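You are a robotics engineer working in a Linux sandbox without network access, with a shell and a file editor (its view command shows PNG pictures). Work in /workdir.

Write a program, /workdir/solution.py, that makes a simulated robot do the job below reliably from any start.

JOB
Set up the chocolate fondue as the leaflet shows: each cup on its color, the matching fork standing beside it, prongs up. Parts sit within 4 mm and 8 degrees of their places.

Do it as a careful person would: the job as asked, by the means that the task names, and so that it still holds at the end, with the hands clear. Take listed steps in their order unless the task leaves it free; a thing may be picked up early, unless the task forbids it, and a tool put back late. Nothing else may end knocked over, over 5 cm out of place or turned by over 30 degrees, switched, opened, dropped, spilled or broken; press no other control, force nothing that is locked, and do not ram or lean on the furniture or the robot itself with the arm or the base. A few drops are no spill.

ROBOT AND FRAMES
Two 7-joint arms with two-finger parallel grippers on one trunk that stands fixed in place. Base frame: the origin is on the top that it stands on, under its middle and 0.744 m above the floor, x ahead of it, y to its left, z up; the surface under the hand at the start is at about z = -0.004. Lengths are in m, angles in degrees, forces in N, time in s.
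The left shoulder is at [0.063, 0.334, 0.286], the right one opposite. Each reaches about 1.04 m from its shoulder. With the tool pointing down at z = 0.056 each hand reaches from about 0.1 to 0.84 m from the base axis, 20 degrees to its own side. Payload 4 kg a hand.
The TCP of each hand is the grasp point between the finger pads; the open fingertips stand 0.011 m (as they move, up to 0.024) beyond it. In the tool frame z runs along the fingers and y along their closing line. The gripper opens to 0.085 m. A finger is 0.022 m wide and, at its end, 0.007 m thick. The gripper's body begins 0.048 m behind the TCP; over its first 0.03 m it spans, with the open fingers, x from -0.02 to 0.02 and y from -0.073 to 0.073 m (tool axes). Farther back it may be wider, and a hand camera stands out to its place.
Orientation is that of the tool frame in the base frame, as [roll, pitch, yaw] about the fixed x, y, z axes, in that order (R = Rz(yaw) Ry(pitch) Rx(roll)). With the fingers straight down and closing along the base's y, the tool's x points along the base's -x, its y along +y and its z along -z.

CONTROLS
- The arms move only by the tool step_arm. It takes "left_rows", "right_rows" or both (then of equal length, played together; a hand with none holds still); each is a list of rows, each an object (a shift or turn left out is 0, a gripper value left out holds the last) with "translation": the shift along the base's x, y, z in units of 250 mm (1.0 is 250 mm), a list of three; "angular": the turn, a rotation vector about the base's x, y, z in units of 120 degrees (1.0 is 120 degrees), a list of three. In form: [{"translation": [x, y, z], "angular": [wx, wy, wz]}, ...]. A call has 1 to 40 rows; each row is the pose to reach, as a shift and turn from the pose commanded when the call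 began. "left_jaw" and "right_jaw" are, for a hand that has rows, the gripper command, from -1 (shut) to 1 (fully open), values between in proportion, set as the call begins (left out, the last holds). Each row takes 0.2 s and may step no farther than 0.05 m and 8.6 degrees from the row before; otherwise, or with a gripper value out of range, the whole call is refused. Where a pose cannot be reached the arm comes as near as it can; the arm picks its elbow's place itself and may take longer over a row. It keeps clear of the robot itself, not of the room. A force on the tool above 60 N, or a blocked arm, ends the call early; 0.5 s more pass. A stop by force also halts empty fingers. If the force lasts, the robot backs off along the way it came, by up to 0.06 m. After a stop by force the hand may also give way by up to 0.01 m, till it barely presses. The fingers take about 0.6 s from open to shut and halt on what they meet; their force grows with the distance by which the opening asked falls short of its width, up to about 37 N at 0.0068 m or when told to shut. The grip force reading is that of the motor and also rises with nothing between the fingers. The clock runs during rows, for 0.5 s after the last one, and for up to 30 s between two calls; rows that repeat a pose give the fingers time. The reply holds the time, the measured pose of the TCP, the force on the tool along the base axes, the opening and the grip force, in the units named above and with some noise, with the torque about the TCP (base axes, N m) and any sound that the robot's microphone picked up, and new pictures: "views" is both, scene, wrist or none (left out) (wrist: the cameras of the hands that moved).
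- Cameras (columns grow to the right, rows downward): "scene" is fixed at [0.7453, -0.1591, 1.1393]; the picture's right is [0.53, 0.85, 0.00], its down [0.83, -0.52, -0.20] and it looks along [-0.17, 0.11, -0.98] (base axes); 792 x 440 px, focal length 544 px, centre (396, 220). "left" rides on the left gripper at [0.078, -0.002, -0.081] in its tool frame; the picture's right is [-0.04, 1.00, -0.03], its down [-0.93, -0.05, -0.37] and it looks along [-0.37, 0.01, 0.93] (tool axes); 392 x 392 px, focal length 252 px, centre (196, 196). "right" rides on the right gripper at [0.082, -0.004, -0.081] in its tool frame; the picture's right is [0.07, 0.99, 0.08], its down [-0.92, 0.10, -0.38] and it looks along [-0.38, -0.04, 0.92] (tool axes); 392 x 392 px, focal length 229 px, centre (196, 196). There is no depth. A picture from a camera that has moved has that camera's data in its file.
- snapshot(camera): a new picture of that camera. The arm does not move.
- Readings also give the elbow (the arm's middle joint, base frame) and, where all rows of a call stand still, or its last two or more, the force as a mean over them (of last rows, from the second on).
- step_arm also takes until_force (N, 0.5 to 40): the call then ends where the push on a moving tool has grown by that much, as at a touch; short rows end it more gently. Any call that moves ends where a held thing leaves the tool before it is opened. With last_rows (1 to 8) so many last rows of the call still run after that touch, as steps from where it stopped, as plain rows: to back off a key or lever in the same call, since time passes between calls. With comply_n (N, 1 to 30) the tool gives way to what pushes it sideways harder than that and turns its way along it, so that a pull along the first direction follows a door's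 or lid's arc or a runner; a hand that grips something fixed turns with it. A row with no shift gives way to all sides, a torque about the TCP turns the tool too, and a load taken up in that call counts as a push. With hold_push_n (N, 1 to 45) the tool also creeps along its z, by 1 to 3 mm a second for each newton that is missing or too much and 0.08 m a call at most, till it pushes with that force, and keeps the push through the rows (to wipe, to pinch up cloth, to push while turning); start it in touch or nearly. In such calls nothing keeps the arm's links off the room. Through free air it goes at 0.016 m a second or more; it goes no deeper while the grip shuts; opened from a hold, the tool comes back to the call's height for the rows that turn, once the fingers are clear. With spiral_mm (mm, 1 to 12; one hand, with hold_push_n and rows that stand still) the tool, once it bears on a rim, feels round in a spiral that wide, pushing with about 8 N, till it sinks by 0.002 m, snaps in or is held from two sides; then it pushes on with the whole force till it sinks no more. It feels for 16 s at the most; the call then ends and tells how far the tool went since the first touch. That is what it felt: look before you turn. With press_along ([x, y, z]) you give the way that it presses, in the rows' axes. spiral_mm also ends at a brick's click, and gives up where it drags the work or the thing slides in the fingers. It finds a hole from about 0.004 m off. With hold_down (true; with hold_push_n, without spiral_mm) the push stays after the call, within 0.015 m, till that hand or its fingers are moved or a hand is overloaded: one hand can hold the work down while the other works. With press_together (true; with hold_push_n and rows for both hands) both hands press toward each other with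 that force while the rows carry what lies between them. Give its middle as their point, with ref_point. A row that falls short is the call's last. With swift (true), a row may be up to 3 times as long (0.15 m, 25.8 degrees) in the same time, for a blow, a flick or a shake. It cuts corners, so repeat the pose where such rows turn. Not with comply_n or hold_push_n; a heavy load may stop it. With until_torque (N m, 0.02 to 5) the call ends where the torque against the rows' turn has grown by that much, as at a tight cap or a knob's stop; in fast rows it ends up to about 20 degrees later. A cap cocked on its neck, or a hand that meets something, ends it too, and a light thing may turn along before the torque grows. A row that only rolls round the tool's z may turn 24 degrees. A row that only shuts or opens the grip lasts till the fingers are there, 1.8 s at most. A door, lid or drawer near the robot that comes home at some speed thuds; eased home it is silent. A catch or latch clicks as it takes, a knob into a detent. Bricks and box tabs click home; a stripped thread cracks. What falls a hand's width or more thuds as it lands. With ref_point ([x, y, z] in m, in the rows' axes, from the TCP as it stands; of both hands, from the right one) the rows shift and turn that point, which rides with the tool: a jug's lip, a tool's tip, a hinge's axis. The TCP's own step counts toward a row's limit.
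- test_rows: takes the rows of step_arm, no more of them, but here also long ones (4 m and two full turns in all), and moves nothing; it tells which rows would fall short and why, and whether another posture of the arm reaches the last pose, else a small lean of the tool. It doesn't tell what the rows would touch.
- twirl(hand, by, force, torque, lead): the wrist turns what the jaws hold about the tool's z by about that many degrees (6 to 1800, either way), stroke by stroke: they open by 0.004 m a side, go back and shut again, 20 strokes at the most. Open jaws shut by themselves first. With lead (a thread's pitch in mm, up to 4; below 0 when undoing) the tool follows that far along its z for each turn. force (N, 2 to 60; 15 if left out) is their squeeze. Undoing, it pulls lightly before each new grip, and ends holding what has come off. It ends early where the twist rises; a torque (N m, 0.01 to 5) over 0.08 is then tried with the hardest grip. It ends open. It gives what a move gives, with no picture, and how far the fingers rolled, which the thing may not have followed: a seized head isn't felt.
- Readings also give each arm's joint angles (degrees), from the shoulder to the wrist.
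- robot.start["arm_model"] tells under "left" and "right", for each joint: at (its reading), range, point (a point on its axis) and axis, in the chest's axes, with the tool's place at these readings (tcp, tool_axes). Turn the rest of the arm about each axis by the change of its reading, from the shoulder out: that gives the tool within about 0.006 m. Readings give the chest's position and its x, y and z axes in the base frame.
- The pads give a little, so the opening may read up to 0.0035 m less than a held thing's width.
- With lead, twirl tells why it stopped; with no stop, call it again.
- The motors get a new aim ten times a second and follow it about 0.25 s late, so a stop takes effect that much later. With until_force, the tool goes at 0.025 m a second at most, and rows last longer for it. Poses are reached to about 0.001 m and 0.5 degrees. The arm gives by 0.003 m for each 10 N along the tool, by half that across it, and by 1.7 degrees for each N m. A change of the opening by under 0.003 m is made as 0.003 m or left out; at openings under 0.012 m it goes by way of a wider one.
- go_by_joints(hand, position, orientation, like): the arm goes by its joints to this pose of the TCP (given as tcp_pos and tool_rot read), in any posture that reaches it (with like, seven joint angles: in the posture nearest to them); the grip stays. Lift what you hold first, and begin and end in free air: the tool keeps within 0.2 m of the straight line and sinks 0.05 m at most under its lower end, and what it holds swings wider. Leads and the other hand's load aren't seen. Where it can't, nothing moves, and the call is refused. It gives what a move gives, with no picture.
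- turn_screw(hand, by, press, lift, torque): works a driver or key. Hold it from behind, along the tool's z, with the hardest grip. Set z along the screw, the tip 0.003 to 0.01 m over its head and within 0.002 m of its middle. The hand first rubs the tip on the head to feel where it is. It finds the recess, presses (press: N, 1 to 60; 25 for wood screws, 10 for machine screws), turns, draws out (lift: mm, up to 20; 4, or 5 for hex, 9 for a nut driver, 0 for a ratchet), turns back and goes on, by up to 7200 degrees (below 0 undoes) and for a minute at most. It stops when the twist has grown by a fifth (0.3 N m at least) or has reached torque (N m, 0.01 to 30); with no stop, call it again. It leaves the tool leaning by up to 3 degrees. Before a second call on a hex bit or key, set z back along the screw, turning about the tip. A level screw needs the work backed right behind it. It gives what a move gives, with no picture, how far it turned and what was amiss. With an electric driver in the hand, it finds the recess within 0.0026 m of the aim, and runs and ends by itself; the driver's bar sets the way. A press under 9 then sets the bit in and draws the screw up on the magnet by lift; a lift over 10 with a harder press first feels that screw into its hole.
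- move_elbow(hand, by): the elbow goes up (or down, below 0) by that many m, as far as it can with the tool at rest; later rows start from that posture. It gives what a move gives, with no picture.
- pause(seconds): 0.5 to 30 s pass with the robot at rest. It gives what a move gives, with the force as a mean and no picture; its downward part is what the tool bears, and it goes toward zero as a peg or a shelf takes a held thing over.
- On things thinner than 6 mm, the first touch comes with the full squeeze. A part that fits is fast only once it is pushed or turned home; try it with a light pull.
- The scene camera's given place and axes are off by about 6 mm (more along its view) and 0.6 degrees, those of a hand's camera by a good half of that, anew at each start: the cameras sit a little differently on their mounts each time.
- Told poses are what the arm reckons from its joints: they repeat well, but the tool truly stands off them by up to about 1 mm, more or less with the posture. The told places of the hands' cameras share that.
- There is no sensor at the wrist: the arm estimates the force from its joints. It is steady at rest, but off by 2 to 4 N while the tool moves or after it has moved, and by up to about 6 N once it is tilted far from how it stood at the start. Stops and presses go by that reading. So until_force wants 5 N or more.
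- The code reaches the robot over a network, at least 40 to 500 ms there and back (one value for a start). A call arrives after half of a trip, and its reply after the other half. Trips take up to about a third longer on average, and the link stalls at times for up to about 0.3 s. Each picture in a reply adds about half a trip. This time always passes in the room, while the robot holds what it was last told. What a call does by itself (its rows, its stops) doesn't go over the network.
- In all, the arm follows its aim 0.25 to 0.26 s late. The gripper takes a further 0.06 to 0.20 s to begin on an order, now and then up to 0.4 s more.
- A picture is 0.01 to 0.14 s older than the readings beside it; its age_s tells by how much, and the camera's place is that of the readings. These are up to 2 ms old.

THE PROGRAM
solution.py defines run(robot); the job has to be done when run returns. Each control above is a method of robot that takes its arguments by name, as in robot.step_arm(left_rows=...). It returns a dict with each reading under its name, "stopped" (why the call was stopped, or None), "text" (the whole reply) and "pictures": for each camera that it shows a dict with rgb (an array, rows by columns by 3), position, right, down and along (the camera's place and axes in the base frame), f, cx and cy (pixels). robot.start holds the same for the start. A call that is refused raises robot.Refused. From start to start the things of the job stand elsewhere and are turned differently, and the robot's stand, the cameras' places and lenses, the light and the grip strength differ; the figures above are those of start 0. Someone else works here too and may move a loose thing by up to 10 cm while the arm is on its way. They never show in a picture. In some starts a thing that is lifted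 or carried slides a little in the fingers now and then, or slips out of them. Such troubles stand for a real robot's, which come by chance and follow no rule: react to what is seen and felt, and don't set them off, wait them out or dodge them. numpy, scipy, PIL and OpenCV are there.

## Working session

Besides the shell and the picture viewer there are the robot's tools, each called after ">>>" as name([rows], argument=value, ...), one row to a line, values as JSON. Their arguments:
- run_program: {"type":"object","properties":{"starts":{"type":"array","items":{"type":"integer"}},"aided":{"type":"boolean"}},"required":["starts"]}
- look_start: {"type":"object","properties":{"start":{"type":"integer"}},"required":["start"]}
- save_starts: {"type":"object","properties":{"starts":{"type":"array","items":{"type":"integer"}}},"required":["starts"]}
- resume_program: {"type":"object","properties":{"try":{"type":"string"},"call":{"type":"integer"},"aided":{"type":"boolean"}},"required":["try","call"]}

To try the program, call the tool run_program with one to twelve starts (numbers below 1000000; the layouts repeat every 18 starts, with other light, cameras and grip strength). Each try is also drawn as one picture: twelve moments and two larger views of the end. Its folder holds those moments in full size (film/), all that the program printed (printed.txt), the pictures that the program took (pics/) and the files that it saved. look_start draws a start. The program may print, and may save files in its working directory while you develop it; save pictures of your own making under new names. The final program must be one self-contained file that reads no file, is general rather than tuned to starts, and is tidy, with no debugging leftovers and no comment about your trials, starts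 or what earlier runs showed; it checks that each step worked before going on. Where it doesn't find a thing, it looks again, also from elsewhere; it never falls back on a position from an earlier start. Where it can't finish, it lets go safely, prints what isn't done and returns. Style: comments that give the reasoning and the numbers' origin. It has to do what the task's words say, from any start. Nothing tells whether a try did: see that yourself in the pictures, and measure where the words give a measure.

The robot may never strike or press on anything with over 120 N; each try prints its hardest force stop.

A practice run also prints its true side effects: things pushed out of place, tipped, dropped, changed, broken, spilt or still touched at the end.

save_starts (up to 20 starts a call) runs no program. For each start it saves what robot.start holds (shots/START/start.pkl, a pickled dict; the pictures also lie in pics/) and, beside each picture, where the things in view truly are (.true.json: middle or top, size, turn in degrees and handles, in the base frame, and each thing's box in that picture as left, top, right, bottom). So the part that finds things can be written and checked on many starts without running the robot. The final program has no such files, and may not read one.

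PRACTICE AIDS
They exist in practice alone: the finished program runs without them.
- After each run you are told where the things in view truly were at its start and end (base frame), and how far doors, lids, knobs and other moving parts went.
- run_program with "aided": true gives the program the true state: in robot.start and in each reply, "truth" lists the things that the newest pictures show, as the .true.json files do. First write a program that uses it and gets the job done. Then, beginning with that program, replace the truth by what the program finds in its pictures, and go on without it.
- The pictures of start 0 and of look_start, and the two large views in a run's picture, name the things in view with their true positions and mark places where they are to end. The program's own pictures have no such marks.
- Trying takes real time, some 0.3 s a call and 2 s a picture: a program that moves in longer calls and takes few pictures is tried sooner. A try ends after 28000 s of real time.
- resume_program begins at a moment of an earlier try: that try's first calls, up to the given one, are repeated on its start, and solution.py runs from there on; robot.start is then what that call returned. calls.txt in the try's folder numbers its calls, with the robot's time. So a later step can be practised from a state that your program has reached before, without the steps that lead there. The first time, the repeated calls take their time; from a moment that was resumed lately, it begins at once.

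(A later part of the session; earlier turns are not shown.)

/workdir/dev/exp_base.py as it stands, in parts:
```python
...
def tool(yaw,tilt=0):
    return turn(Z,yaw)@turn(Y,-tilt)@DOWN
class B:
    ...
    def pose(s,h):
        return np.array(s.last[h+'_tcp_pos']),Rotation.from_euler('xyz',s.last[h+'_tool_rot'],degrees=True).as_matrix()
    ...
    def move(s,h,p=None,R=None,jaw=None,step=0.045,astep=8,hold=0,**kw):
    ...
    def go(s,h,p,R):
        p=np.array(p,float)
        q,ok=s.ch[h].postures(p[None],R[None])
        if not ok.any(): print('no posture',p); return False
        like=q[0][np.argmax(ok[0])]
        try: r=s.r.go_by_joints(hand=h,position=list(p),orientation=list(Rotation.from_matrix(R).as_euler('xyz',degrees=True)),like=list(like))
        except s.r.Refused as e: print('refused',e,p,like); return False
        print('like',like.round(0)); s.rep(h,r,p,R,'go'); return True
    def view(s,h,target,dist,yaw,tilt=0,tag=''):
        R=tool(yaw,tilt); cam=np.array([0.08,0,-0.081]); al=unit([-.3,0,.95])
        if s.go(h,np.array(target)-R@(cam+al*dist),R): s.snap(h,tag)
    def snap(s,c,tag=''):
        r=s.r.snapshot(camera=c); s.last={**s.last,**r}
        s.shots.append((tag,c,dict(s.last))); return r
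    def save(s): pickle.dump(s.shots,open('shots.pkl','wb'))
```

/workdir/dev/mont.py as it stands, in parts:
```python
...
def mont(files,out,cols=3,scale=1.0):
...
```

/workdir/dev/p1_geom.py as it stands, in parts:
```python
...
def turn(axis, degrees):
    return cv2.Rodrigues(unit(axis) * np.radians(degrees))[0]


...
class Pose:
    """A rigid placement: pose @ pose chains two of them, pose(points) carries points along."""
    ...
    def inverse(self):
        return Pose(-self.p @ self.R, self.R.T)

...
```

View /workdir/pics/m.png

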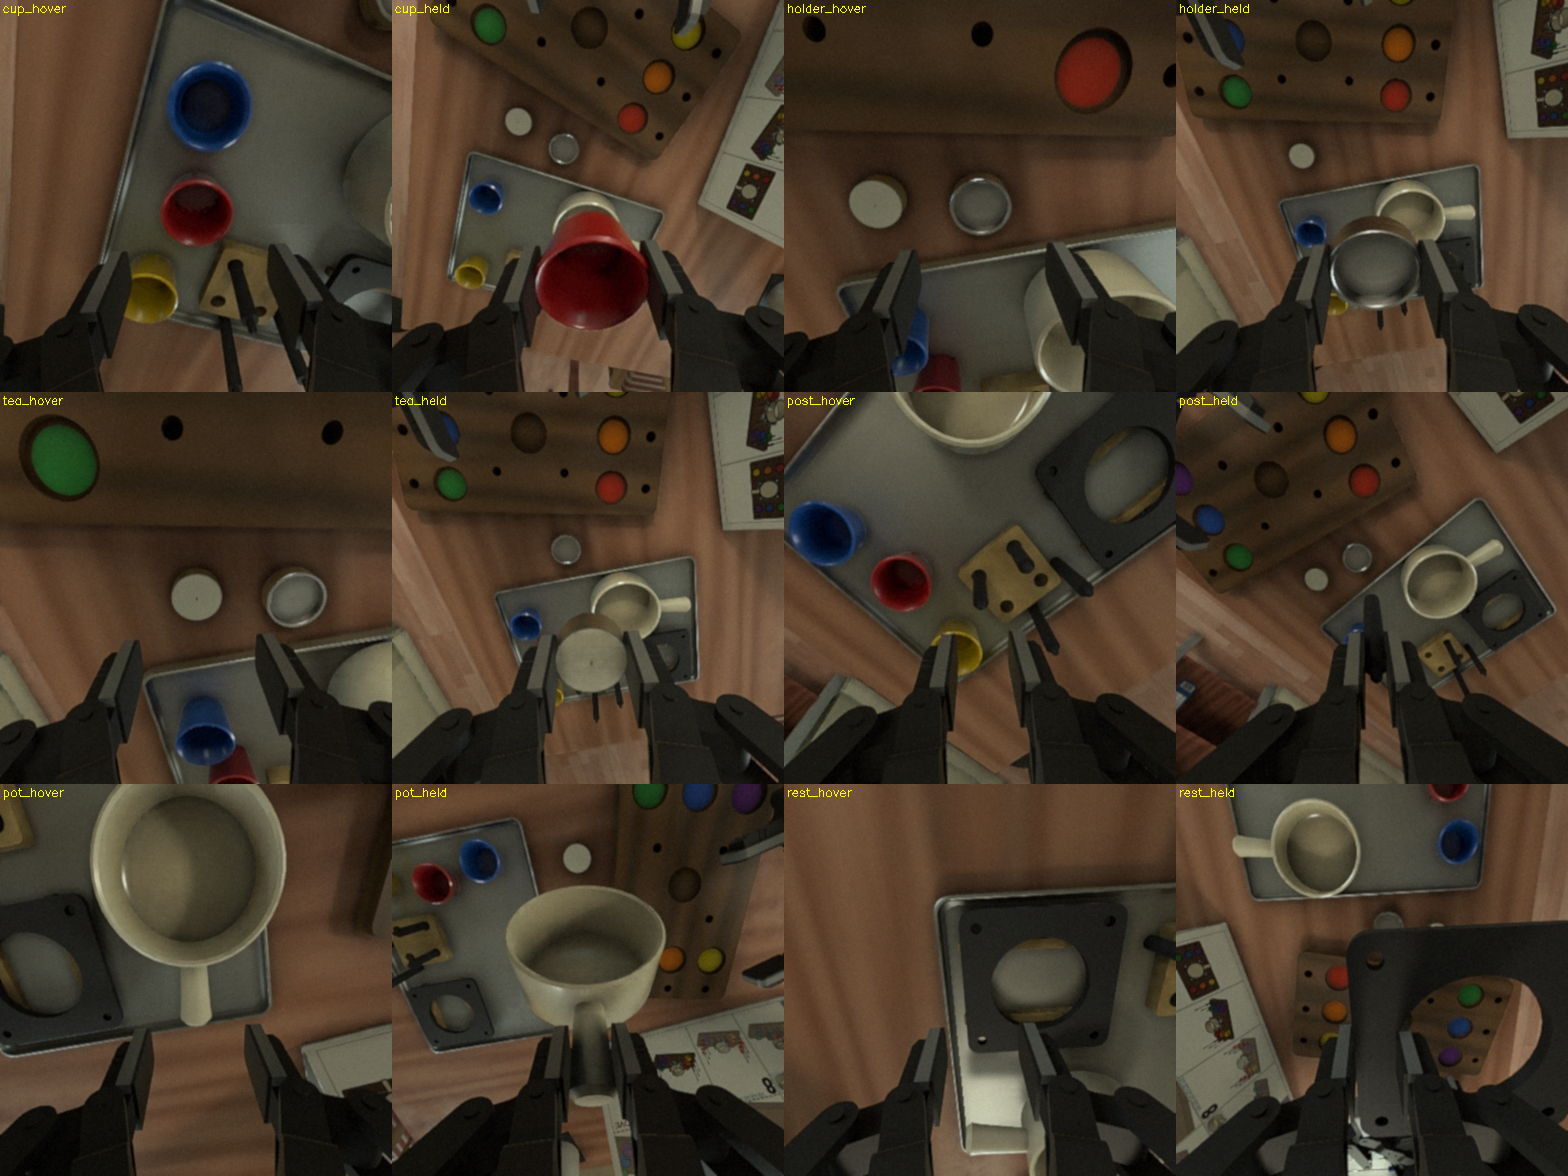

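View /workdir/pics/m2.png

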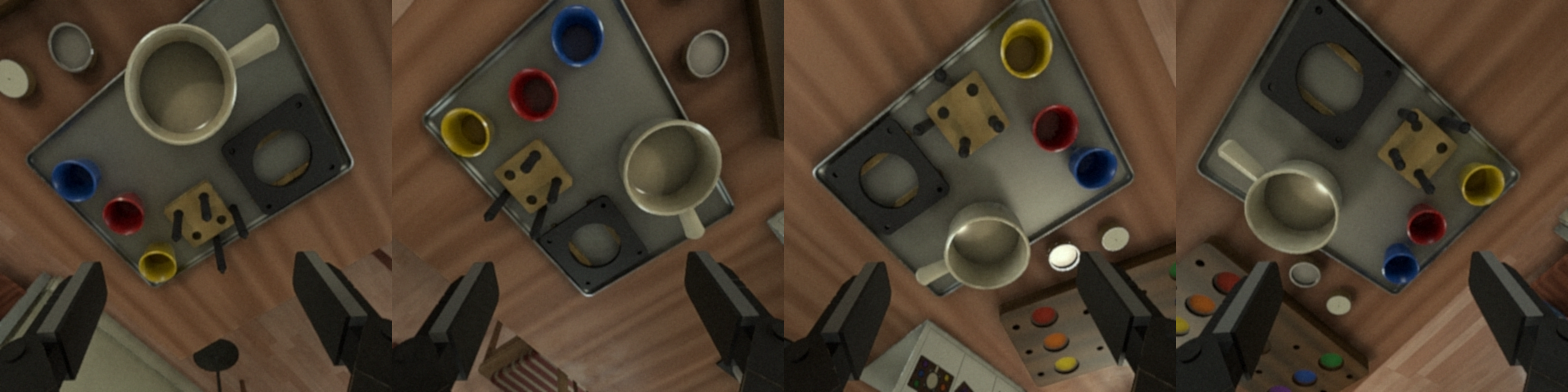

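```bash
cd /workdir && python3 -c "
import json
for t in json.load(open('shots/0/pics/000_scene.true.json'))['things']:
    if 'fork' in t['name']: print(t)
"
cat dev/p1_geom.py dev/p2_kin.py dev/exp_base.py > solution.py; cat >> solution.py <<'E'
def run(robot):
    b=B(robot); h='right'
    def tr(n):
        for t in b.last['truth']:
            if t['name'].startswith(n): print('   TRUTH',t['name'],t['centre'],t['yaw'],t['tilt'],t['foot_top_z']); return t
    try:
        b.go('left',(0.35,0.55,0.3),tool(200))
        t=tr('red fondue'); c=np.array([0.404,-0.410,0.0062]); hd=167
        d=turn(Z,hd)@X
        g=c-d*0.0305
        R=tool(hd)
        b.go(h,g+Z*0.12,R); b.move(h,jaw=0.028); b.snap(h,'hover')
        b.move(h,g+Z*0.0215,R,step=.03); b.move(h,g+Z*0.0215,R,jaw=0); b.snap(h,'shut'); tr('red fondue')
        b.move(h,g+Z*0.10,R); b.snap(h,'held'); tr('red fondue')
        d=-d; hd-=180; R=tool(hd); g=c-d*0.0305
        b.go(h,g+Z*0.10,R); b.snap(h,'held'); tr('red fondue')
        b.move(h,g+Z*0.03,R); b.move(h,g+Z*0.020,R,step=.002,until_force=5); b.move(h,jaw=0.026); b.move(h,g+Z*.12,R); b.snap(h,'laid'); tr('red fondue')
        R=tool(hd,-45); a=R[:,2]
        p=g-a*0.0245+Z*(0.002+0.0078-0.0056)
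        b.go(h,p+Z*0.1,R); b.snap(h,'hover2')
        b.move(h,p+Z*0.01,R); b.move(h,p,R,step=.002,until_force=6); b.snap(h,'open'); b.move(h,p,R,jaw=0); b.snap(h,'shut'); tr('red fondue')
        T=Pose(*b.pose(h)); butt=T.inverse()(c-d*0.0905)
        b.move(h,p+Z*0.2,R); b.snap(h,'held'); tr('red fondue')
        hole=Pose((0.5119,-0.0627,0.0194),turn(Z,-23.67))([-.153,.0608,0])
        R=tool(80,45); p=hole-R@butt
        b.go(h,p+Z*0.13,R); b.snap(h,'held'); tr('red fondue')
        b.move(h,p+Z*0.01,R); b.snap(h,'over'); tr('red fondue')
        b.view('left',hole+Z*0.06,0.3,215,35,'side')
        b.move(h,p-Z*0.024,R,step=.002,until_force=6); b.snap(h,'in'); tr('red fondue'); b.snap('left','in')
        b.move(h,jaw=0.03); p,_=b.pose(h); b.move(h,p-(turn(Z,80)@X)*0.04); b.snap(h,'free'); tr('red fondue'); b.snap('left','free')
        b.move(h,p-(turn(Z,80)@X)*0.06+Z*0.2)
        b.view('left',hole+Z*0.15,0.33,215,45,'side'); t=tr('red fondue')
        top=np.append(2*np.array(t['centre'][:2])-hole[:2],t['foot_top_z'][1])
        R=tool(260); b.go(h,top+Z*0.07,R); b.move(h,jaw=0.04); b.snap(h,'top')
        b.move(h,top+Z*0.006,R); b.snap(h,'top2'); b.move(h,jaw=0); b.snap(h,'top3'); b.snap('left','top3'); tr('red fondue')
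        b.move(h,R=tool(246.3),astep=4); b.move(h,jaw=0.03); b.move(h,top+Z*0.08); b.snap(h,'end'); b.snap('left','end'); tr('red fondue')
    finally: b.save()
E
```

```text
{'name': 'red fondue fork', 'centre': [0.404, -0.41, 0.006], 'size': [0.011, 0.011, 0.181], 'yaw': -103.0, 'tilt': 90, 'foot_top_z': [0.0, 0.011], 'box': [204, 236, 225, 297]}
{'name': 'orange fondue fork', 'centre': [0.433, -0.292, 0.006], 'size': [0.011, 0.011, 0.181], 'yaw': 71.0, 'tilt': 90, 'foot_top_z': [0.0, 0.011], 'box': [257, 201, 276, 279]}
{'name': 'yellow fondue fork', 'centre': [0.387, -0.484, 0.006], 'size': [0.011, 0.011, 0.181], 'yaw': -103.0, 'tilt': 90, 'foot_top_z': [0.0, 0.011], 'box': [163, 228, 189, 310]}
```

>>> run_program(starts=[0], aided=true)

```text
start 0: the program ran to its end; ended at 90 s after 52 calls; force stops 0; side effects: none; picture: runs/009_start0/film.png
truly, at the start (base frame, m): fondue board middle [0.512, -0.063, 0.007], turned -24.0 degrees; candle holder middle [0.53, 0.091, 0.004], turned 85.0 degrees; tea light middle [0.597, 0.061, 0.004], turned 54.0 degrees; stand post middle [0.596, 0.295, 0.04], turned 171.0 degrees; stand post middle [0.557, 0.303, 0.04], turned 159.0 degrees; stand post middle [0.593, 0.361, 0.04], turned -64.0 degrees; stand post middle [0.545, 0.347, 0.04], turned -121.0 degrees; pot rest middle [0.459, 0.339, 0.011], turned -102.0 degrees; fondue pot middle [0.46, 0.209, 0.029], turned -109.0 degrees; red dipping cup middle [0.636, 0.243, 0.017], turned 45.0 degrees; red fondue fork middle [0.404, -0.41, 0.006], turned -103.0 degrees; orange dipping cup middle [0.566, -0.438, 0.017], turned -83.0 degrees; orange fondue fork middle [0.433, -0.292, 0.006], turned 71.0 degrees; yellow dipping cup middle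 [0.665, 0.319, 0.017], turned 39.0 degrees; yellow fondue fork middle [0.387, -0.484, 0.006], turned -103.0 degrees; green dipping cup middle [0.555, -0.515, 0.017], turned 15.0 degrees
truly, at the end (base frame, m): fondue board middle [0.512, -0.063, 0.007], turned -24.0 degrees; candle holder middle [0.53, 0.091, 0.004], turned 85.0 degrees; tea light middle [0.597, 0.061, 0.004], turned 54.0 degrees; stand post middle [0.593, 0.361, 0.04], turned -64.0 degrees; pot rest middle [0.459, 0.339, 0.011], turned -102.0 degrees; fondue pot middle [0.46, 0.209, 0.029], turned -109.0 degrees; red dipping cup middle [0.636, 0.243, 0.017], turned 45.0 degrees; red fondue fork middle [0.397, 0.055, 0.092], turned 157.0 degrees; orange dipping cup middle [0.566, -0.438, 0.017], turned -83.0 degrees; orange fondue fork middle [0.433, -0.292, 0.006], turned 71.0 degrees; yellow dipping cup middle [0.665, 0.319, 0.017], turned 39.0 degrees; yellow fondue fork middle [0.387, -0.484, 0.006], turned -103.0 degrees; green dipping cup middle [0.555, -0.515, 0.017], turned 15.0 degrees; green fondue fork middle [0.413, -0.373, 0.006], turned -103.0 degrees; blue dipping cup middle [0.637, 0.175, 0.017], turned -122.0 degrees; blue fondue fork middle [0.396, -0.447, 0.006], turned -103.0 degrees
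 98.6, -42.9] 66.7 {}
right move [0.3927 0.0328 0.0725] err [0.1 0.7 6.7] [ 0.1  -0.02 -0.2 ] stopped in row 17 (right hand): the force on the tool changed by as much as was asked; the commanded pose now lies on the row's line, as far along as the tool got [-0.1, -1.7, 2.7] 0.0112 37.3 [32.3, 40.3, 7.7, 129.6, -115.4, 44.0, -16.3] 70.8 {'stopped in row 17 (right hand)': "the force on the tool changed by as much as was asked; the commanded pose now lies on the row's line, as far along as the tool got"}
   TRUTH red fondue fork [0.397, 0.055, 0.092] 170.0 1 [0.002, 0.183]
right move [0.3928 0.0335 0.0792] err [-0.1 -0.1 -0.1] [ 0.   0.  -0.1] None [-0.2, -1.6, 2.6] 0.0299 0.0 [32.2, 40.3, 7.7, 129.6, -115.4, 44.1, -16.3] 72.5 {}
right move [ 0.3858 -0.006   0.0791] err [-0.3 -0.4 -0.4] [ 0.09 -0.09  0.03] None [0.5, -0.5, 2.3] 0.0299 0.0 [27.7, 39.8, 9.8, 133.9, -112.5, 47.8, -12.1] 73.4 {}
   TRUTH red fondue fork [0.397, 0.055, 0.092] 170.0 0 [0.002, 0.183]
right move [ 0.3823 -0.0257  0.2791] err [ 0.5 -0.7  0.9] [-0.1   0.02 -0.  ] None [0.3, -1.3, 1.8] 0.0299 0.1 [32.4, 7.7, 17.2, 123.1, -64.4, 47.5, -70.7] 75.7 {}
no posture [0.54275761 0.15704397 0.3209393 ]
   TRUTH red fondue fork [0.397, 0.054, 0.092] 170.0 1 [0.002, 0.183]
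like [49. 30.  0. 76.  0. 74. 31.]
right go [0.3978 0.0536 0.253 ] err [ 0.1 -0.4 -0.4] [ 0.2  -0.03 -0.1 ] None [-0.7, -0.6, 0.1] 0.0299 0.0 [47.4, 29.7, -1.7, 76.8, 0.8, 73.3, 30.8] 81.7 {}
right move [0.3979 0.0532 0.2526] err [-0.1  0.  -0.1] [0. 0. 0.] None [-0.7, -0.6, 0.1] 0.04 0.0 [47.4, 29.7, -1.7, 76.8, 0.8, 73.3, 30.8] 82.7 {}
right move [0.3978 0.0536 0.189 ] err [0.5 0.1 1.2] [-0.18  0.13 -0.1 ] None [-0.6, 0.5, 1.0] 0.04 0.0 [47.2, 33.3, -2.0, 82.8, 1.2, 64.2, 30.4] 84.0 {}
right move [0.3983 0.0537 0.1902] err [-0.3 -0.2 -0.2] [ 0.02  0.1  -0.  ] None [-0.5, 0.1, 1.7] 0.0075 36.7 [47.2, 33.3, -2.0, 82.9, 1.2, 64.1, 30.4] 85.5 {}
   TRUTH red fondue fork [0.397, 0.054, 0.092] 170.0 1 [0.002, 0.183]
right move [0.398  0.0535 0.19  ] err [-0.2  0.2  0. ] [0.  0.  0.2] None [0.2, 0.4, 0.9] 0.0075 36.7 [49.2, 33.0, 1.1, 83.3, -0.7, 63.8, 18.6] 87.4 {}
right move [0.3978 0.0537 0.19  ] err [-0.1  0.1 -0.1] [-0.  -0.   0.1] None [0.2, 0.4, 0.9] 0.0304 0.0 [49.2, 33.0, 1.1, 83.3, -0.6, 63.8, 18.6] 88.4 {}
right move [0.3978 0.0536 0.263 ] err [-0.1 -0.1 -0.4] [0. 0. 0.] None [-0.7, -0.2, 0.8] 0.0304 0.1 [49.0, 29.4, 0.8, 75.3, -0.4, 75.2, 18.4] 89.5 {}
   TRUTH red fondue fork [0.397, 0.055, 0.092] 157.0 0 [0.002, 0.182]
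```

```bash
cd /workdir && cut -c1-200 runs/009_start0/printed.txt | head -42; cat > dev/sh.py <<'E'
import pickle,sys,cv2
sys.path.insert(0,'dev'); from mont import mont
S=pickle.load(open(sys.argv[1]+'/shots.pkl','rb'))
ims=[]
for t,c,r in S:
    i=r['pictures'][c]['rgb'][...,::-1].copy(); cv2.putText(i,t+' '+c,(2,12),0,.4,(0,255,255)); ims.append(i)
mont(ims,'pics/m.png',5,1.0)
E
python3 dev/sh.py runs/009_start0
```

```text
like [-37.   9.  -0.  98.  -0.  73.  17.]
left go [0.35 0.55 0.3 ] err [-0.2  0.4  0.3] [-0.22  0.03 -0.1 ] None [1.3, -0.8, 0.3] 0.0853 0.0 [-36.9, 8.8, 0.9, 98.2, -0.4, 73.1, 18.0] 7.0 {}
   TRUTH red fondue fork [0.404, -0.41, 0.006] -103.0 90 [0.0, 0.011]
like [-13.  24.  -0. 114.   0.  42.   0.]
right go [ 0.4337 -0.4169  0.1262] err [-0.  -0.1  0.1] [ 0.19 -0.04  0.  ] None [0.6, 0.5, 1.1] 0.0853 0.0 [-14.2, 24.4, -1.0, 113.6, 0.3, 42.0, 0.1] 15.0 {}
right move [ 0.4337 -0.417   0.1263] err [ 0.   0.1 -0.2] [0. 0. 0.] None [0.6, 0.5, 1.1] 0.0289 0.1 [-14.2, 24.4, -1.0, 113.6, 0.3, 42.0, 0.1] 16.5 {}
right move [ 0.4337 -0.4169  0.0277] err [-0.5  0.2 -0.2] [-0.39  0.09  0.  ] None [-0.2, 1.0, 2.4] 0.0289 0.1 [-12.8, 36.8, 0.1, 118.5, 0.9, 24.7, -0.8] 18.1 {}
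right move [ 0.4337 -0.4169  0.0277] err [ 0.5 -0.3  0.1] [ 0.05 -0.22  0.  ] None [-0.6, 1.2, 1.8] 0.0112 36.9 [-13.7, 36.8, -0.5, 118.6, 0.6, 24.5, -0.2] 19.5 {}
   TRUTH red fondue fork [0.404, -0.41, 0.006] -103.0 90 [0.0, 0.011]
right move [ 0.4337 -0.4169  0.1062] err [-0.1  0.2  0.6] [ 0.22  0.05 -0.  ] None [-0.7, 0.4, -0.2] 0.0112 36.9 [-14.0, 26.6, -0.8, 114.8, 0.3, 38.7, 0.1] 20.9 {}
   TRUTH red fondue fork [0.404, -0.41, 0.085] -103.0 90 [0.079, 0.091]
like [-47.  27. -45. 126.  31.  39. 148.]
right go [ 0.3743 -0.4031  0.1062] err [ 0.3  0.2 -0.3] [ 0.07 -0.12 -0.3 ] None [-0.6, -1.0, 1.7] 0.0112 36.3 [-46.9, 28.3, -44.7, 124.7, 32.0, 38.7, 146.6] 29.4 {}
   TRUTH red fondue fork [0.404, -0.41, 0.084] 77.0 90 [0.078, 0.09]
right move [ 0.3743 -0.4031  0.0362] err [-1.3 -0.3  0.1] [ 0.08 -0.12  0.3 ] None [0.2, -0.8, 1.6] 0.0112 36.9 [-36.8, 36.5, -31.8, 128.8, 45.4, 26.0, 135.3] 30.6 {}
right move [ 0.3743 -0.4031  0.0262] err [0.6 0.2 1.6] [-0.25  0.26  0.3 ] stopped in row 6 (right hand): the force on the tool changed by as much as was asked; the commanded pose now lies on the row'
right move [ 0.3749 -0.4029  0.0278] err [-0.1 -0.1 -0.1] [-0.   0.  -0.1] None [-0.1, -0.8, 1.2] 0.026 0.1 [-34.8, 37.7, -29.9, 128.7, 46.9, 25.1, 133.5] 34.2 {}
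right move [ 0.3743 -0.4031  0.1262] err [0.5 0.  0.7] [-0.02 -0.1  -0.2 ] None [-0.3, -1.0, -0.6] 0.026 0.1 [-49.9, 26.3, -48.4, 123.1, 29.3, 42.6, 149.0] 35.4 {}
   TRUTH red fondue fork [0.404, -0.41, 0.006] 77.0 90 [0.0, 0.011]
like [-37.  59. -48.  81.  24. 100. 151.]
right go [ 0.3912 -0.407   0.1277] err [ 0.  -0.1  0.5] [-0.16 -0.07  0.04] None [-2.0, -2.3, -1.2] 0.026 0.1 [-36.6, 60.1, -46.9, 80.1, 24.4, 99.5, 151.7] 39.4 {}
right move [ 0.3912 -0.407   0.0377] err [ 0.3  0.4 -1.1] [0.39 0.12 0.05] None [-2.8, -2.3, 0.7] 0.026 0.0 [-35.3, 68.9, -43.7, 80.5, 28.9, 91.4, 152.0] 40.8 {}
right move [ 0.3912 -0.407   0.0277] err [-0.5 -0.2  0.5] [-0.09  0.23  0.04] None [-1.3, -2.4, 1.2] 0.026 0.0 [-35.1, 69.7, -43.2, 80.5, 29.5, 90.7, 151.7] 42.5 {}
right move [ 0.3912 -0.407   0.0277] err [-0.4 -0.1  0.8] [-0.34 -0.23  0.08] None [-1.2, -0.9, 0.4] 0.0112 37.0 [-35.1, 69.3, -43.2, 81.0, 29.6, 90.1, 151.4] 44.1 {}
   TRUTH red fondue fork [0.404, -0.41, 0.006] 77.0 90 [0.0, 0.012]
right move [ 0.3912 -0.407   0.2277] err [ 0.   0.4 -0.4] [ 0.21 -0.05 -0.21] None [-1.9, -1.9, -1.3] 0.0112 36.3 [-37.3, 52.2, -49.8, 75.2, 19.2, 110.6, 152.4] 46.1 {}
   TRUTH red fondue fork [0.405, -0.41, 0.205] 77.0 90 [0.199, 0.211]
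like [ 27.  18.  -0. 122. -77.  36. -62.]
right go [0.3927 0.0328 0.2265] err [0.5 0.2 0.2] [-0.1   0.02  0.1 ] None [-0.9, -0.1, 1.7] 0.0112 36.7 [24.9, 17.8, -1.8, 122.2, -76.3, 35.3, -62.5] 60.9 {}
   TRUTH red fondue fork [0.397, 0.055, 0.24] 171.0 0 [0.149, 0.33]
right move [0.3927 0.0328 0.1065] err [-0.6 -1.  -0.6] [ 0. -0.  0.] None [-0.1, 0.1, 3.5] 0.0112 37.3 [31.4, 35.6, 7.0, 129.2, -109.5, 41.3, -22.8] 62.5 {}
   TRUTH red fondue fork [0.396, 0.054, 0.119] 171.0 0 [0.028, 0.209]
like [ 10.  44.  -0.  63. -24.  98. -43.]
left go [0.4995 0.1267 0.2415] err [-0.2  0.2 -0.1] [-0.11  0.16 -0.3 ] None [0.6, 0.3, -0.4] 0.0853 0.0 [9.3, 44.4, -0.7, 62.8, -23.7, 98.6, -42.9] 66.7 {}
right move [0.3927 0.0328 0.0725] err [0.1 0.7 6.7] [ 0.1  -0.02 -0.2 ] stopped in row 17 (right hand): the force on the tool changed by as much as was asked; the commanded pose now lies on the row's 
   TRUTH red fondue fork [0.397, 0.055, 0.092] 170.0 1 [0.002, 0.183]
right move [0.3928 0.0335 0.0792] err [-0.1 -0.1 -0.1] [ 0.   0.  -0.1] None [-0.2, -1.6, 2.6] 0.0299 0.0 [32.2, 40.3, 7.7, 129.6, -115.4, 44.1, -16.3] 72.5 {}
right move [ 0.3858 -0.006   0.0791] err [-0.3 -0.4 -0.4] [ 0.09 -0.09  0.03] None [0.5, -0.5, 2.3] 0.0299 0.0 [27.7, 39.8, 9.8, 133.9, -112.5, 47.8, -12.1] 73.4 {}
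   TRUTH red fondue fork [0.397, 0.055, 0.092] 170.0 0 [0.002, 0.183]
right move [ 0.3823 -0.0257  0.2791] err [ 0.5 -0.7  0.9] [-0.1   0.02 -0.  ] None [0.3, -1.3, 1.8] 0.0299 0.1 [32.4, 7.7, 17.2, 123.1, -64.4, 47.5, -70.7] 75.7 {}
no posture [0.54275761 0.15704397 0.3209393 ]
   TRUTH red fondue fork [0.397, 0.054, 0.092] 170.0 1 [0.002, 0.183]
```

View /workdir/pics/m.png

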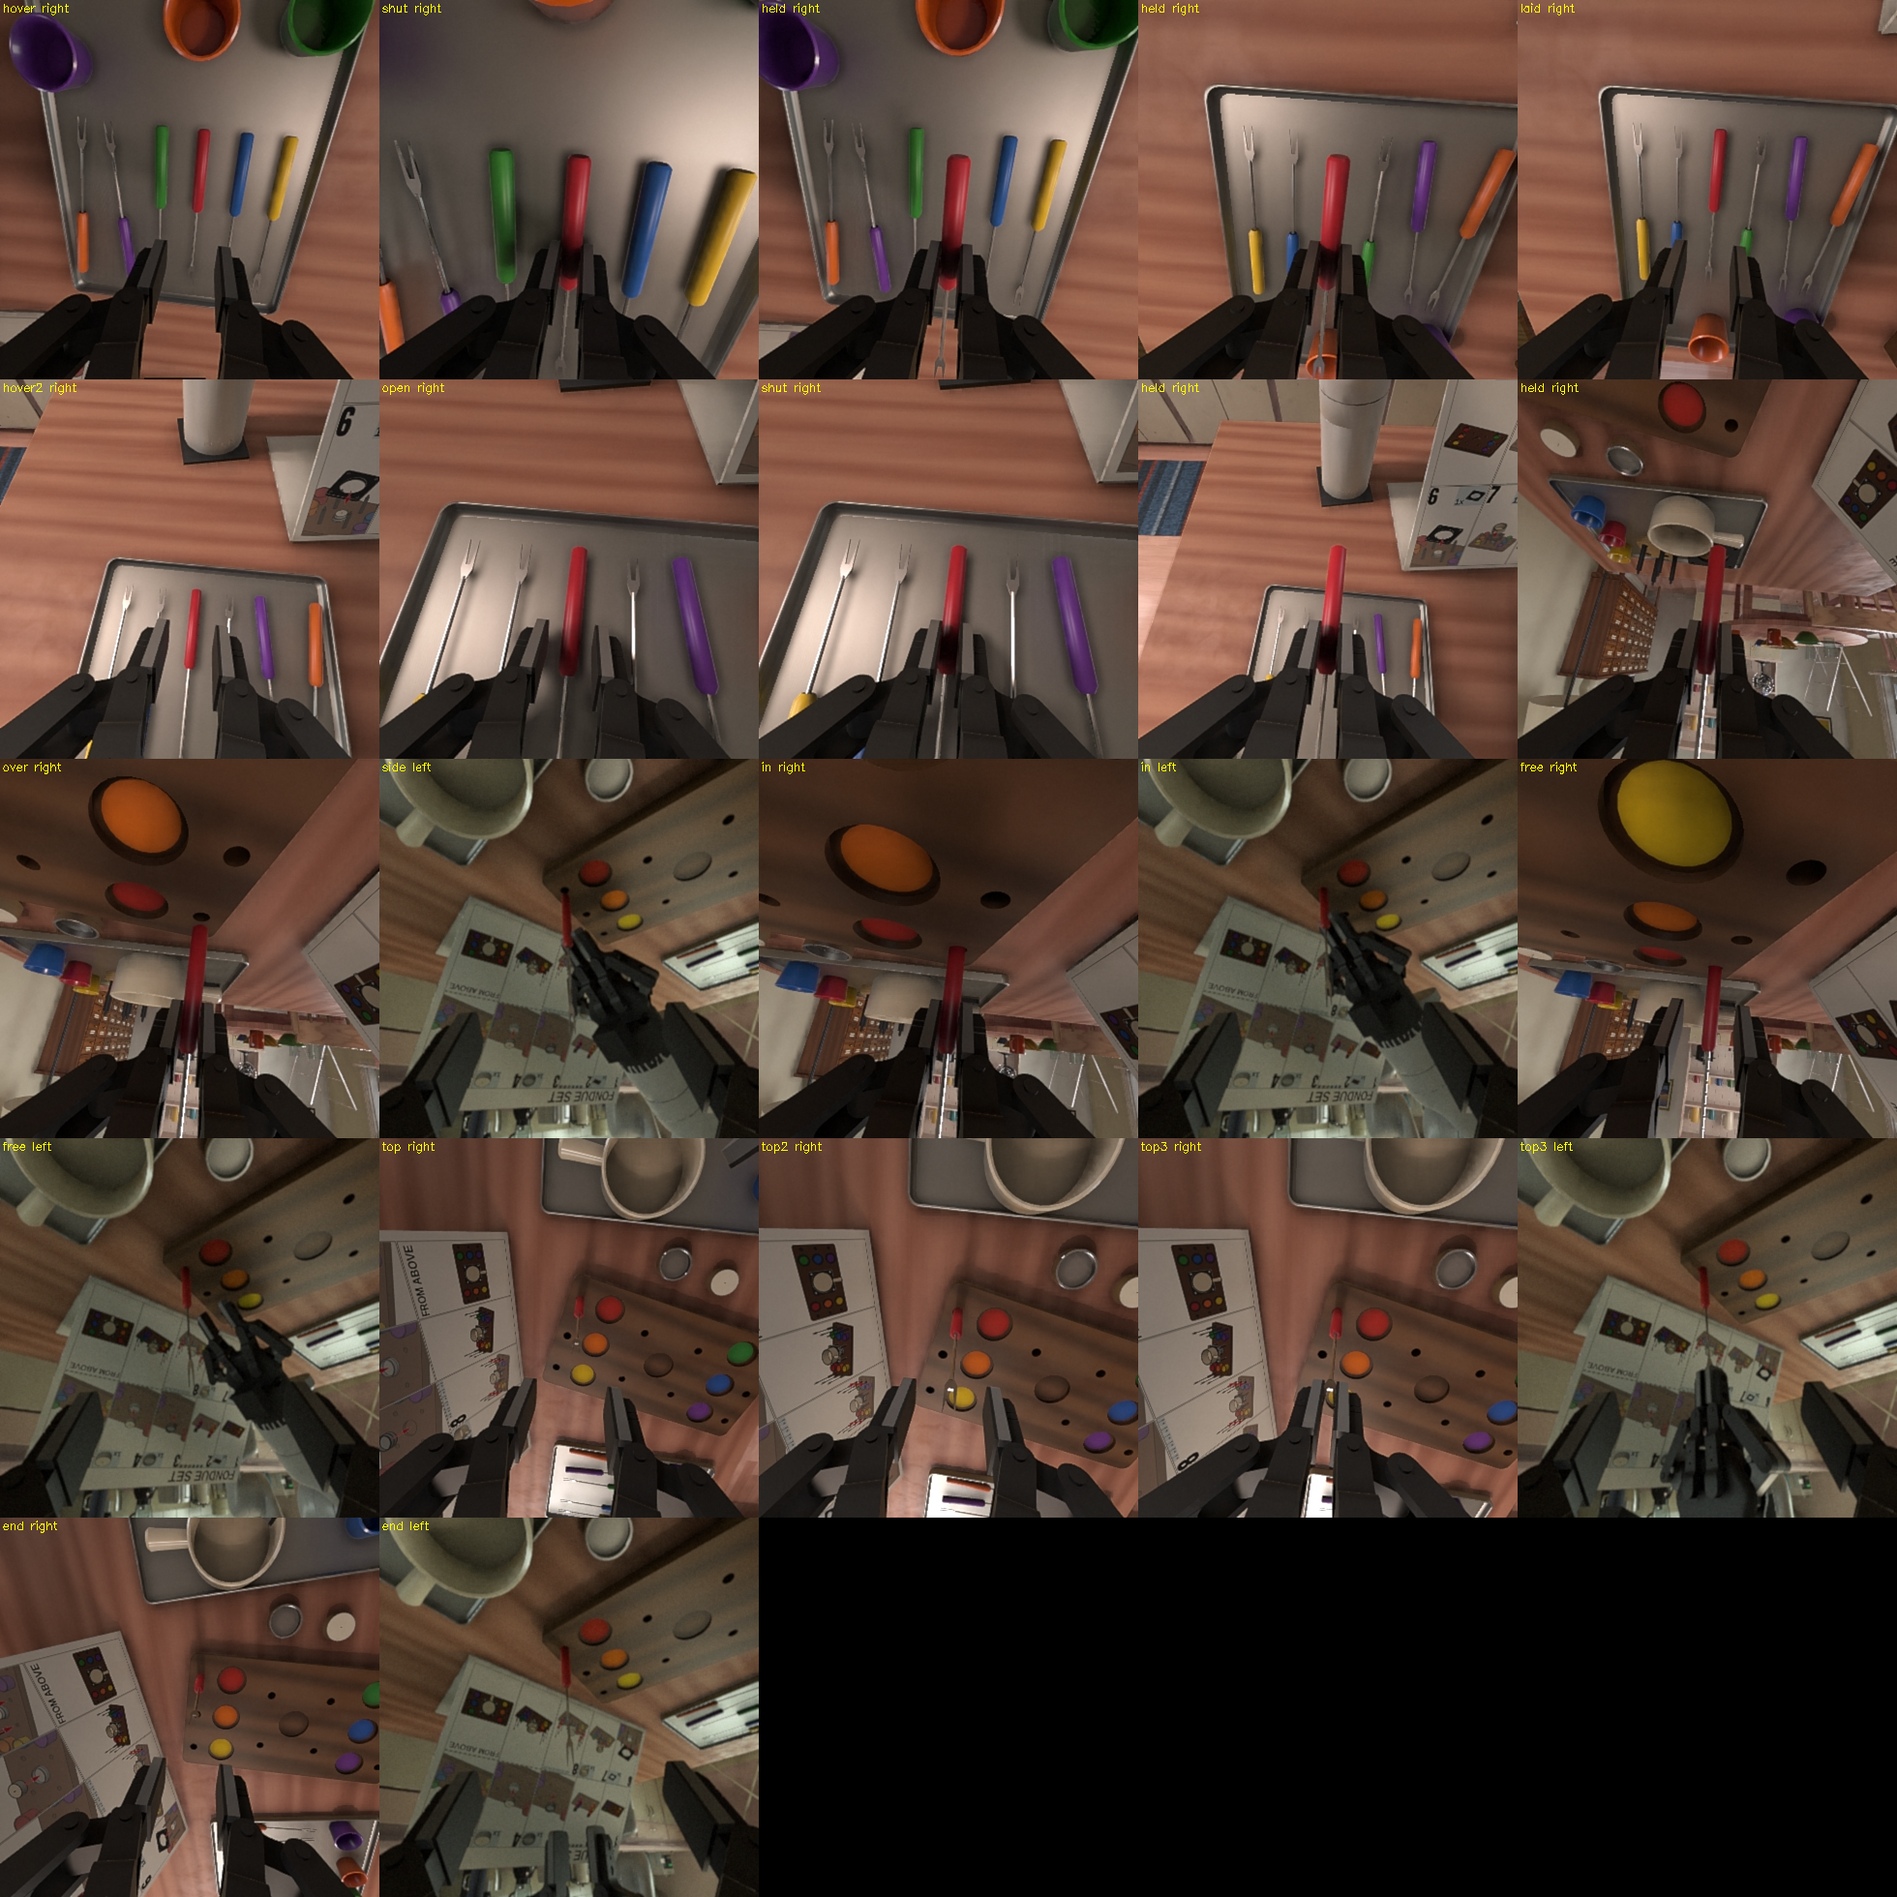

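```bash
cd /workdir
cat dev/p1_geom.py dev/p2_kin.py dev/exp_base.py > solution.py; cat >> solution.py <<'E'
def run(robot):
    b=B(robot); h='left'
    b.go('right',(0.35,-0.55,0.3),tool(170))
    b.go(h,(0.44,0.05,0.2),tool(180))
    b.go(h,(0.44,0.05,0.06),tool(180))
    b.go(h,(0.44,0.5,0.06),tool(180))
    print(b.last['text'][-400:])
    b.go(h,(0.44,0.3,0.3),tool(180))
    b.go(h,(0.2,0.05,0.08),tool(150))
    print(b.last['text'][-400:])
E
```

```text
(no output)
```

>>> run_program(starts=[0], aided=true)

```text
start 0: the program ran to its end; ended at 28 s after 6 calls; force stops 0; side effects: fd tray b tipped; fd tray b on the floor; fd leg0 on the floor; fd leg1 on the floor; fd leg2 on the floor; fd leg3 on the floor; picture: runs/010_start0/film.png
truly, at the start (base frame, m): fondue board middle [0.512, -0.063, 0.007], turned -24.0 degrees; candle holder middle [0.53, 0.091, 0.004], turned 85.0 degrees; tea light middle [0.597, 0.061, 0.004], turned 54.0 degrees; stand post middle [0.596, 0.295, 0.04], turned 171.0 degrees; stand post middle [0.557, 0.303, 0.04], turned 159.0 degrees; stand post middle [0.593, 0.361, 0.04], turned -64.0 degrees; stand post middle [0.545, 0.347, 0.04], turned -121.0 degrees; pot rest middle [0.459, 0.339, 0.011], turned -102.0 degrees; fondue pot middle [0.46, 0.209, 0.029], turned -109.0 degrees; red dipping cup middle [0.636, 0.243, 0.017], turned 45.0 degrees; red fondue fork middle [0.404, -0.41, 0.006], turned -103.0 degrees; orange dipping cup middle [0.566, -0.438, 0.017], turned -83.0 degrees; orange fondue fork middle [0.433, -0.292, 0.006], turned 71.0 degrees; yellow dipping cup middle [0.665, 0.319, 0.017], turned 39.0 degrees; yellow fondue fork middle [0.387, -0.484, 0.006], turned -103.0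 degrees; green dipping cup middle [0.555, -0.515, 0.017], turned 15.0 degrees
truly, at the end (base frame, m): fondue board middle [0.512, -0.063, 0.007], turned -24.0 degrees; candle holder middle [0.53, 0.091, 0.004], turned 85.0 degrees; tea light middle [0.597, 0.061, 0.004], turned 54.0 degrees; stand post middle [1.558, 0.823, -0.738], turned 179.0 degrees; stand post middle [1.512, 0.67, -0.738], turned -26.0 degrees; stand post middle [0.571, 0.777, -0.738], turned -102.0 degrees; pot rest middle [0.598, 0.669, -0.74], turned 127.0 degrees; fondue pot middle [0.381, 0.857, -0.714], turned 145.0 degrees; red dipping cup middle [0.585, 0.962, -0.722], turned 150.0 degrees; red fondue fork middle [0.404, -0.41, 0.006], turned -103.0 degrees; orange dipping cup middle [0.566, -0.438, 0.017], turned -83.0 degrees; orange fondue fork middle [0.433, -0.292, 0.006], turned 71.0 degrees; yellow dipping cup middle [1.307, 0.922, -0.722], turned 165.0 degrees; yellow fondue fork middle [0.387, -0.484, 0.006], turned -103.0 degrees; green dipping cup middle [0.555, -0.515, 0.017], turned 15.0 degrees; green fondue fork middle [0.413, -0.373, 0.006], turned -103.0 degrees
like [-37.   9.   0.  98.   0.  73.  27.]
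right go [ 0.35 -0.55  0.3 ] err [-0.4 -0.5  0. ] [0.12 0.08 0.1 ] None [-0.4, 0.8, 0.9] 0.0853 0.0 [-38.0, 8.7, -0.5, 98.3, 0.0, 73.0, 27.5] 6.6 {}
like [ 36.  28.   0.  91.   0.  62. -36.]
left go [0.44 0.05 0.2 ] err [-0.2  0.3  0.2] [-0.1  0.3 -0.1] None [0.7, 0.9, 0.3] 0.0853 0.1 [36.5, 27.7, 0.7, 90.5, -0.6, 62.0, -35.6] 16.3 {}
like [ 36.  40.   0. 100.   0.  40. -36.]
left go [0.44 0.05 0.06] err [-0.4  0.3 -0.9] [ 0.   0.3 -0.1] None [0.3, -0.1, 0.5] 0.0853 0.1 [36.4, 39.8, 0.5, 99.9, -0.8, 40.4, -35.3] 18.3 {}
like [-24.  35.  -0. 111.  -0.  34.  24.]
left go [0.44 0.5  0.06] err [-0.2  0.2  0.5] [ 0.1 -0.1  0. ] None [0.7, -0.4, -1.6] 0.0853 0.0 [-24.6, 34.9, -0.4, 111.3, 0.5, 33.7, 23.9] 22.1 {'heard': 'thud, thud, thud, thud'}
, -0.5503, 0.3]
right_tool_rot: [180.0, 0.1, -9.9]
right_contact_force: [-0.4, 0.8, 0.8]
right_moment: [-0.13, 0.12, -0.08]
right_opening: 0.0853
right_grip_force: 0.0
right_joint angles: [-37.9, 8.7, -0.6, 98.3, 0.1, 73.0, 27.5]
right_elbow: [0.107, -0.3739, 0.7019]
chest position: [-0.0001, 0.0, 0.2861]
chest axes: [[1.0, 0.0, 0.0], [0.0, 1.0, 0.0], [0.0, 0.0, 1.0]]
heard: thud, thud, thud, thud
like [ 5. 11. -0. 96. -0. 73. -5.]
left go [0.44 0.3  0.3 ] err [-0.3 -0.5  0.5] [ 0.2 -0.2 -0.1] None [1.4, -0.4, 0.1] 0.0853 0.1 [3.9, 10.8, -0.8, 95.6, 0.4, 73.4, -4.7] 25.0 {}
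like [ 63.  24.  -0. 129.   0.  27. -33.]
left go [0.2  0.05 0.08] err [12.  -7.5  7.9] [-1.94 -0.4   1.68] None [26.4, -4.2, 12.1] 0.0827 0.0 [60.1, 23.0, -1.6, 128.3, 0.2, 26.7, -33.5] 28.4 {}
right_tcp_pos: [0.3498, -0.5503, 0.3]
right_tool_rot: [-179.9, 0.1, -9.9]
right_contact_force: [-0.4, 0.9, 0.8]
right_moment: [-0.14, 0.12, -0.07]
right_opening: 0.0853
right_grip_force: 0.1
right_joint angles: [-37.9, 8.8, -0.6, 98.3, 0.1, 73.0, 27.5]
right_elbow: [0.107, -0.3739, 0.7019]
chest position: [-0.0001, 0.0, 0.2861]
chest axes: [[1.0, 0.0, 0.0001], [0.0, 1.0, 0.0], [-0.0001, 0.0, 1.0]]
```

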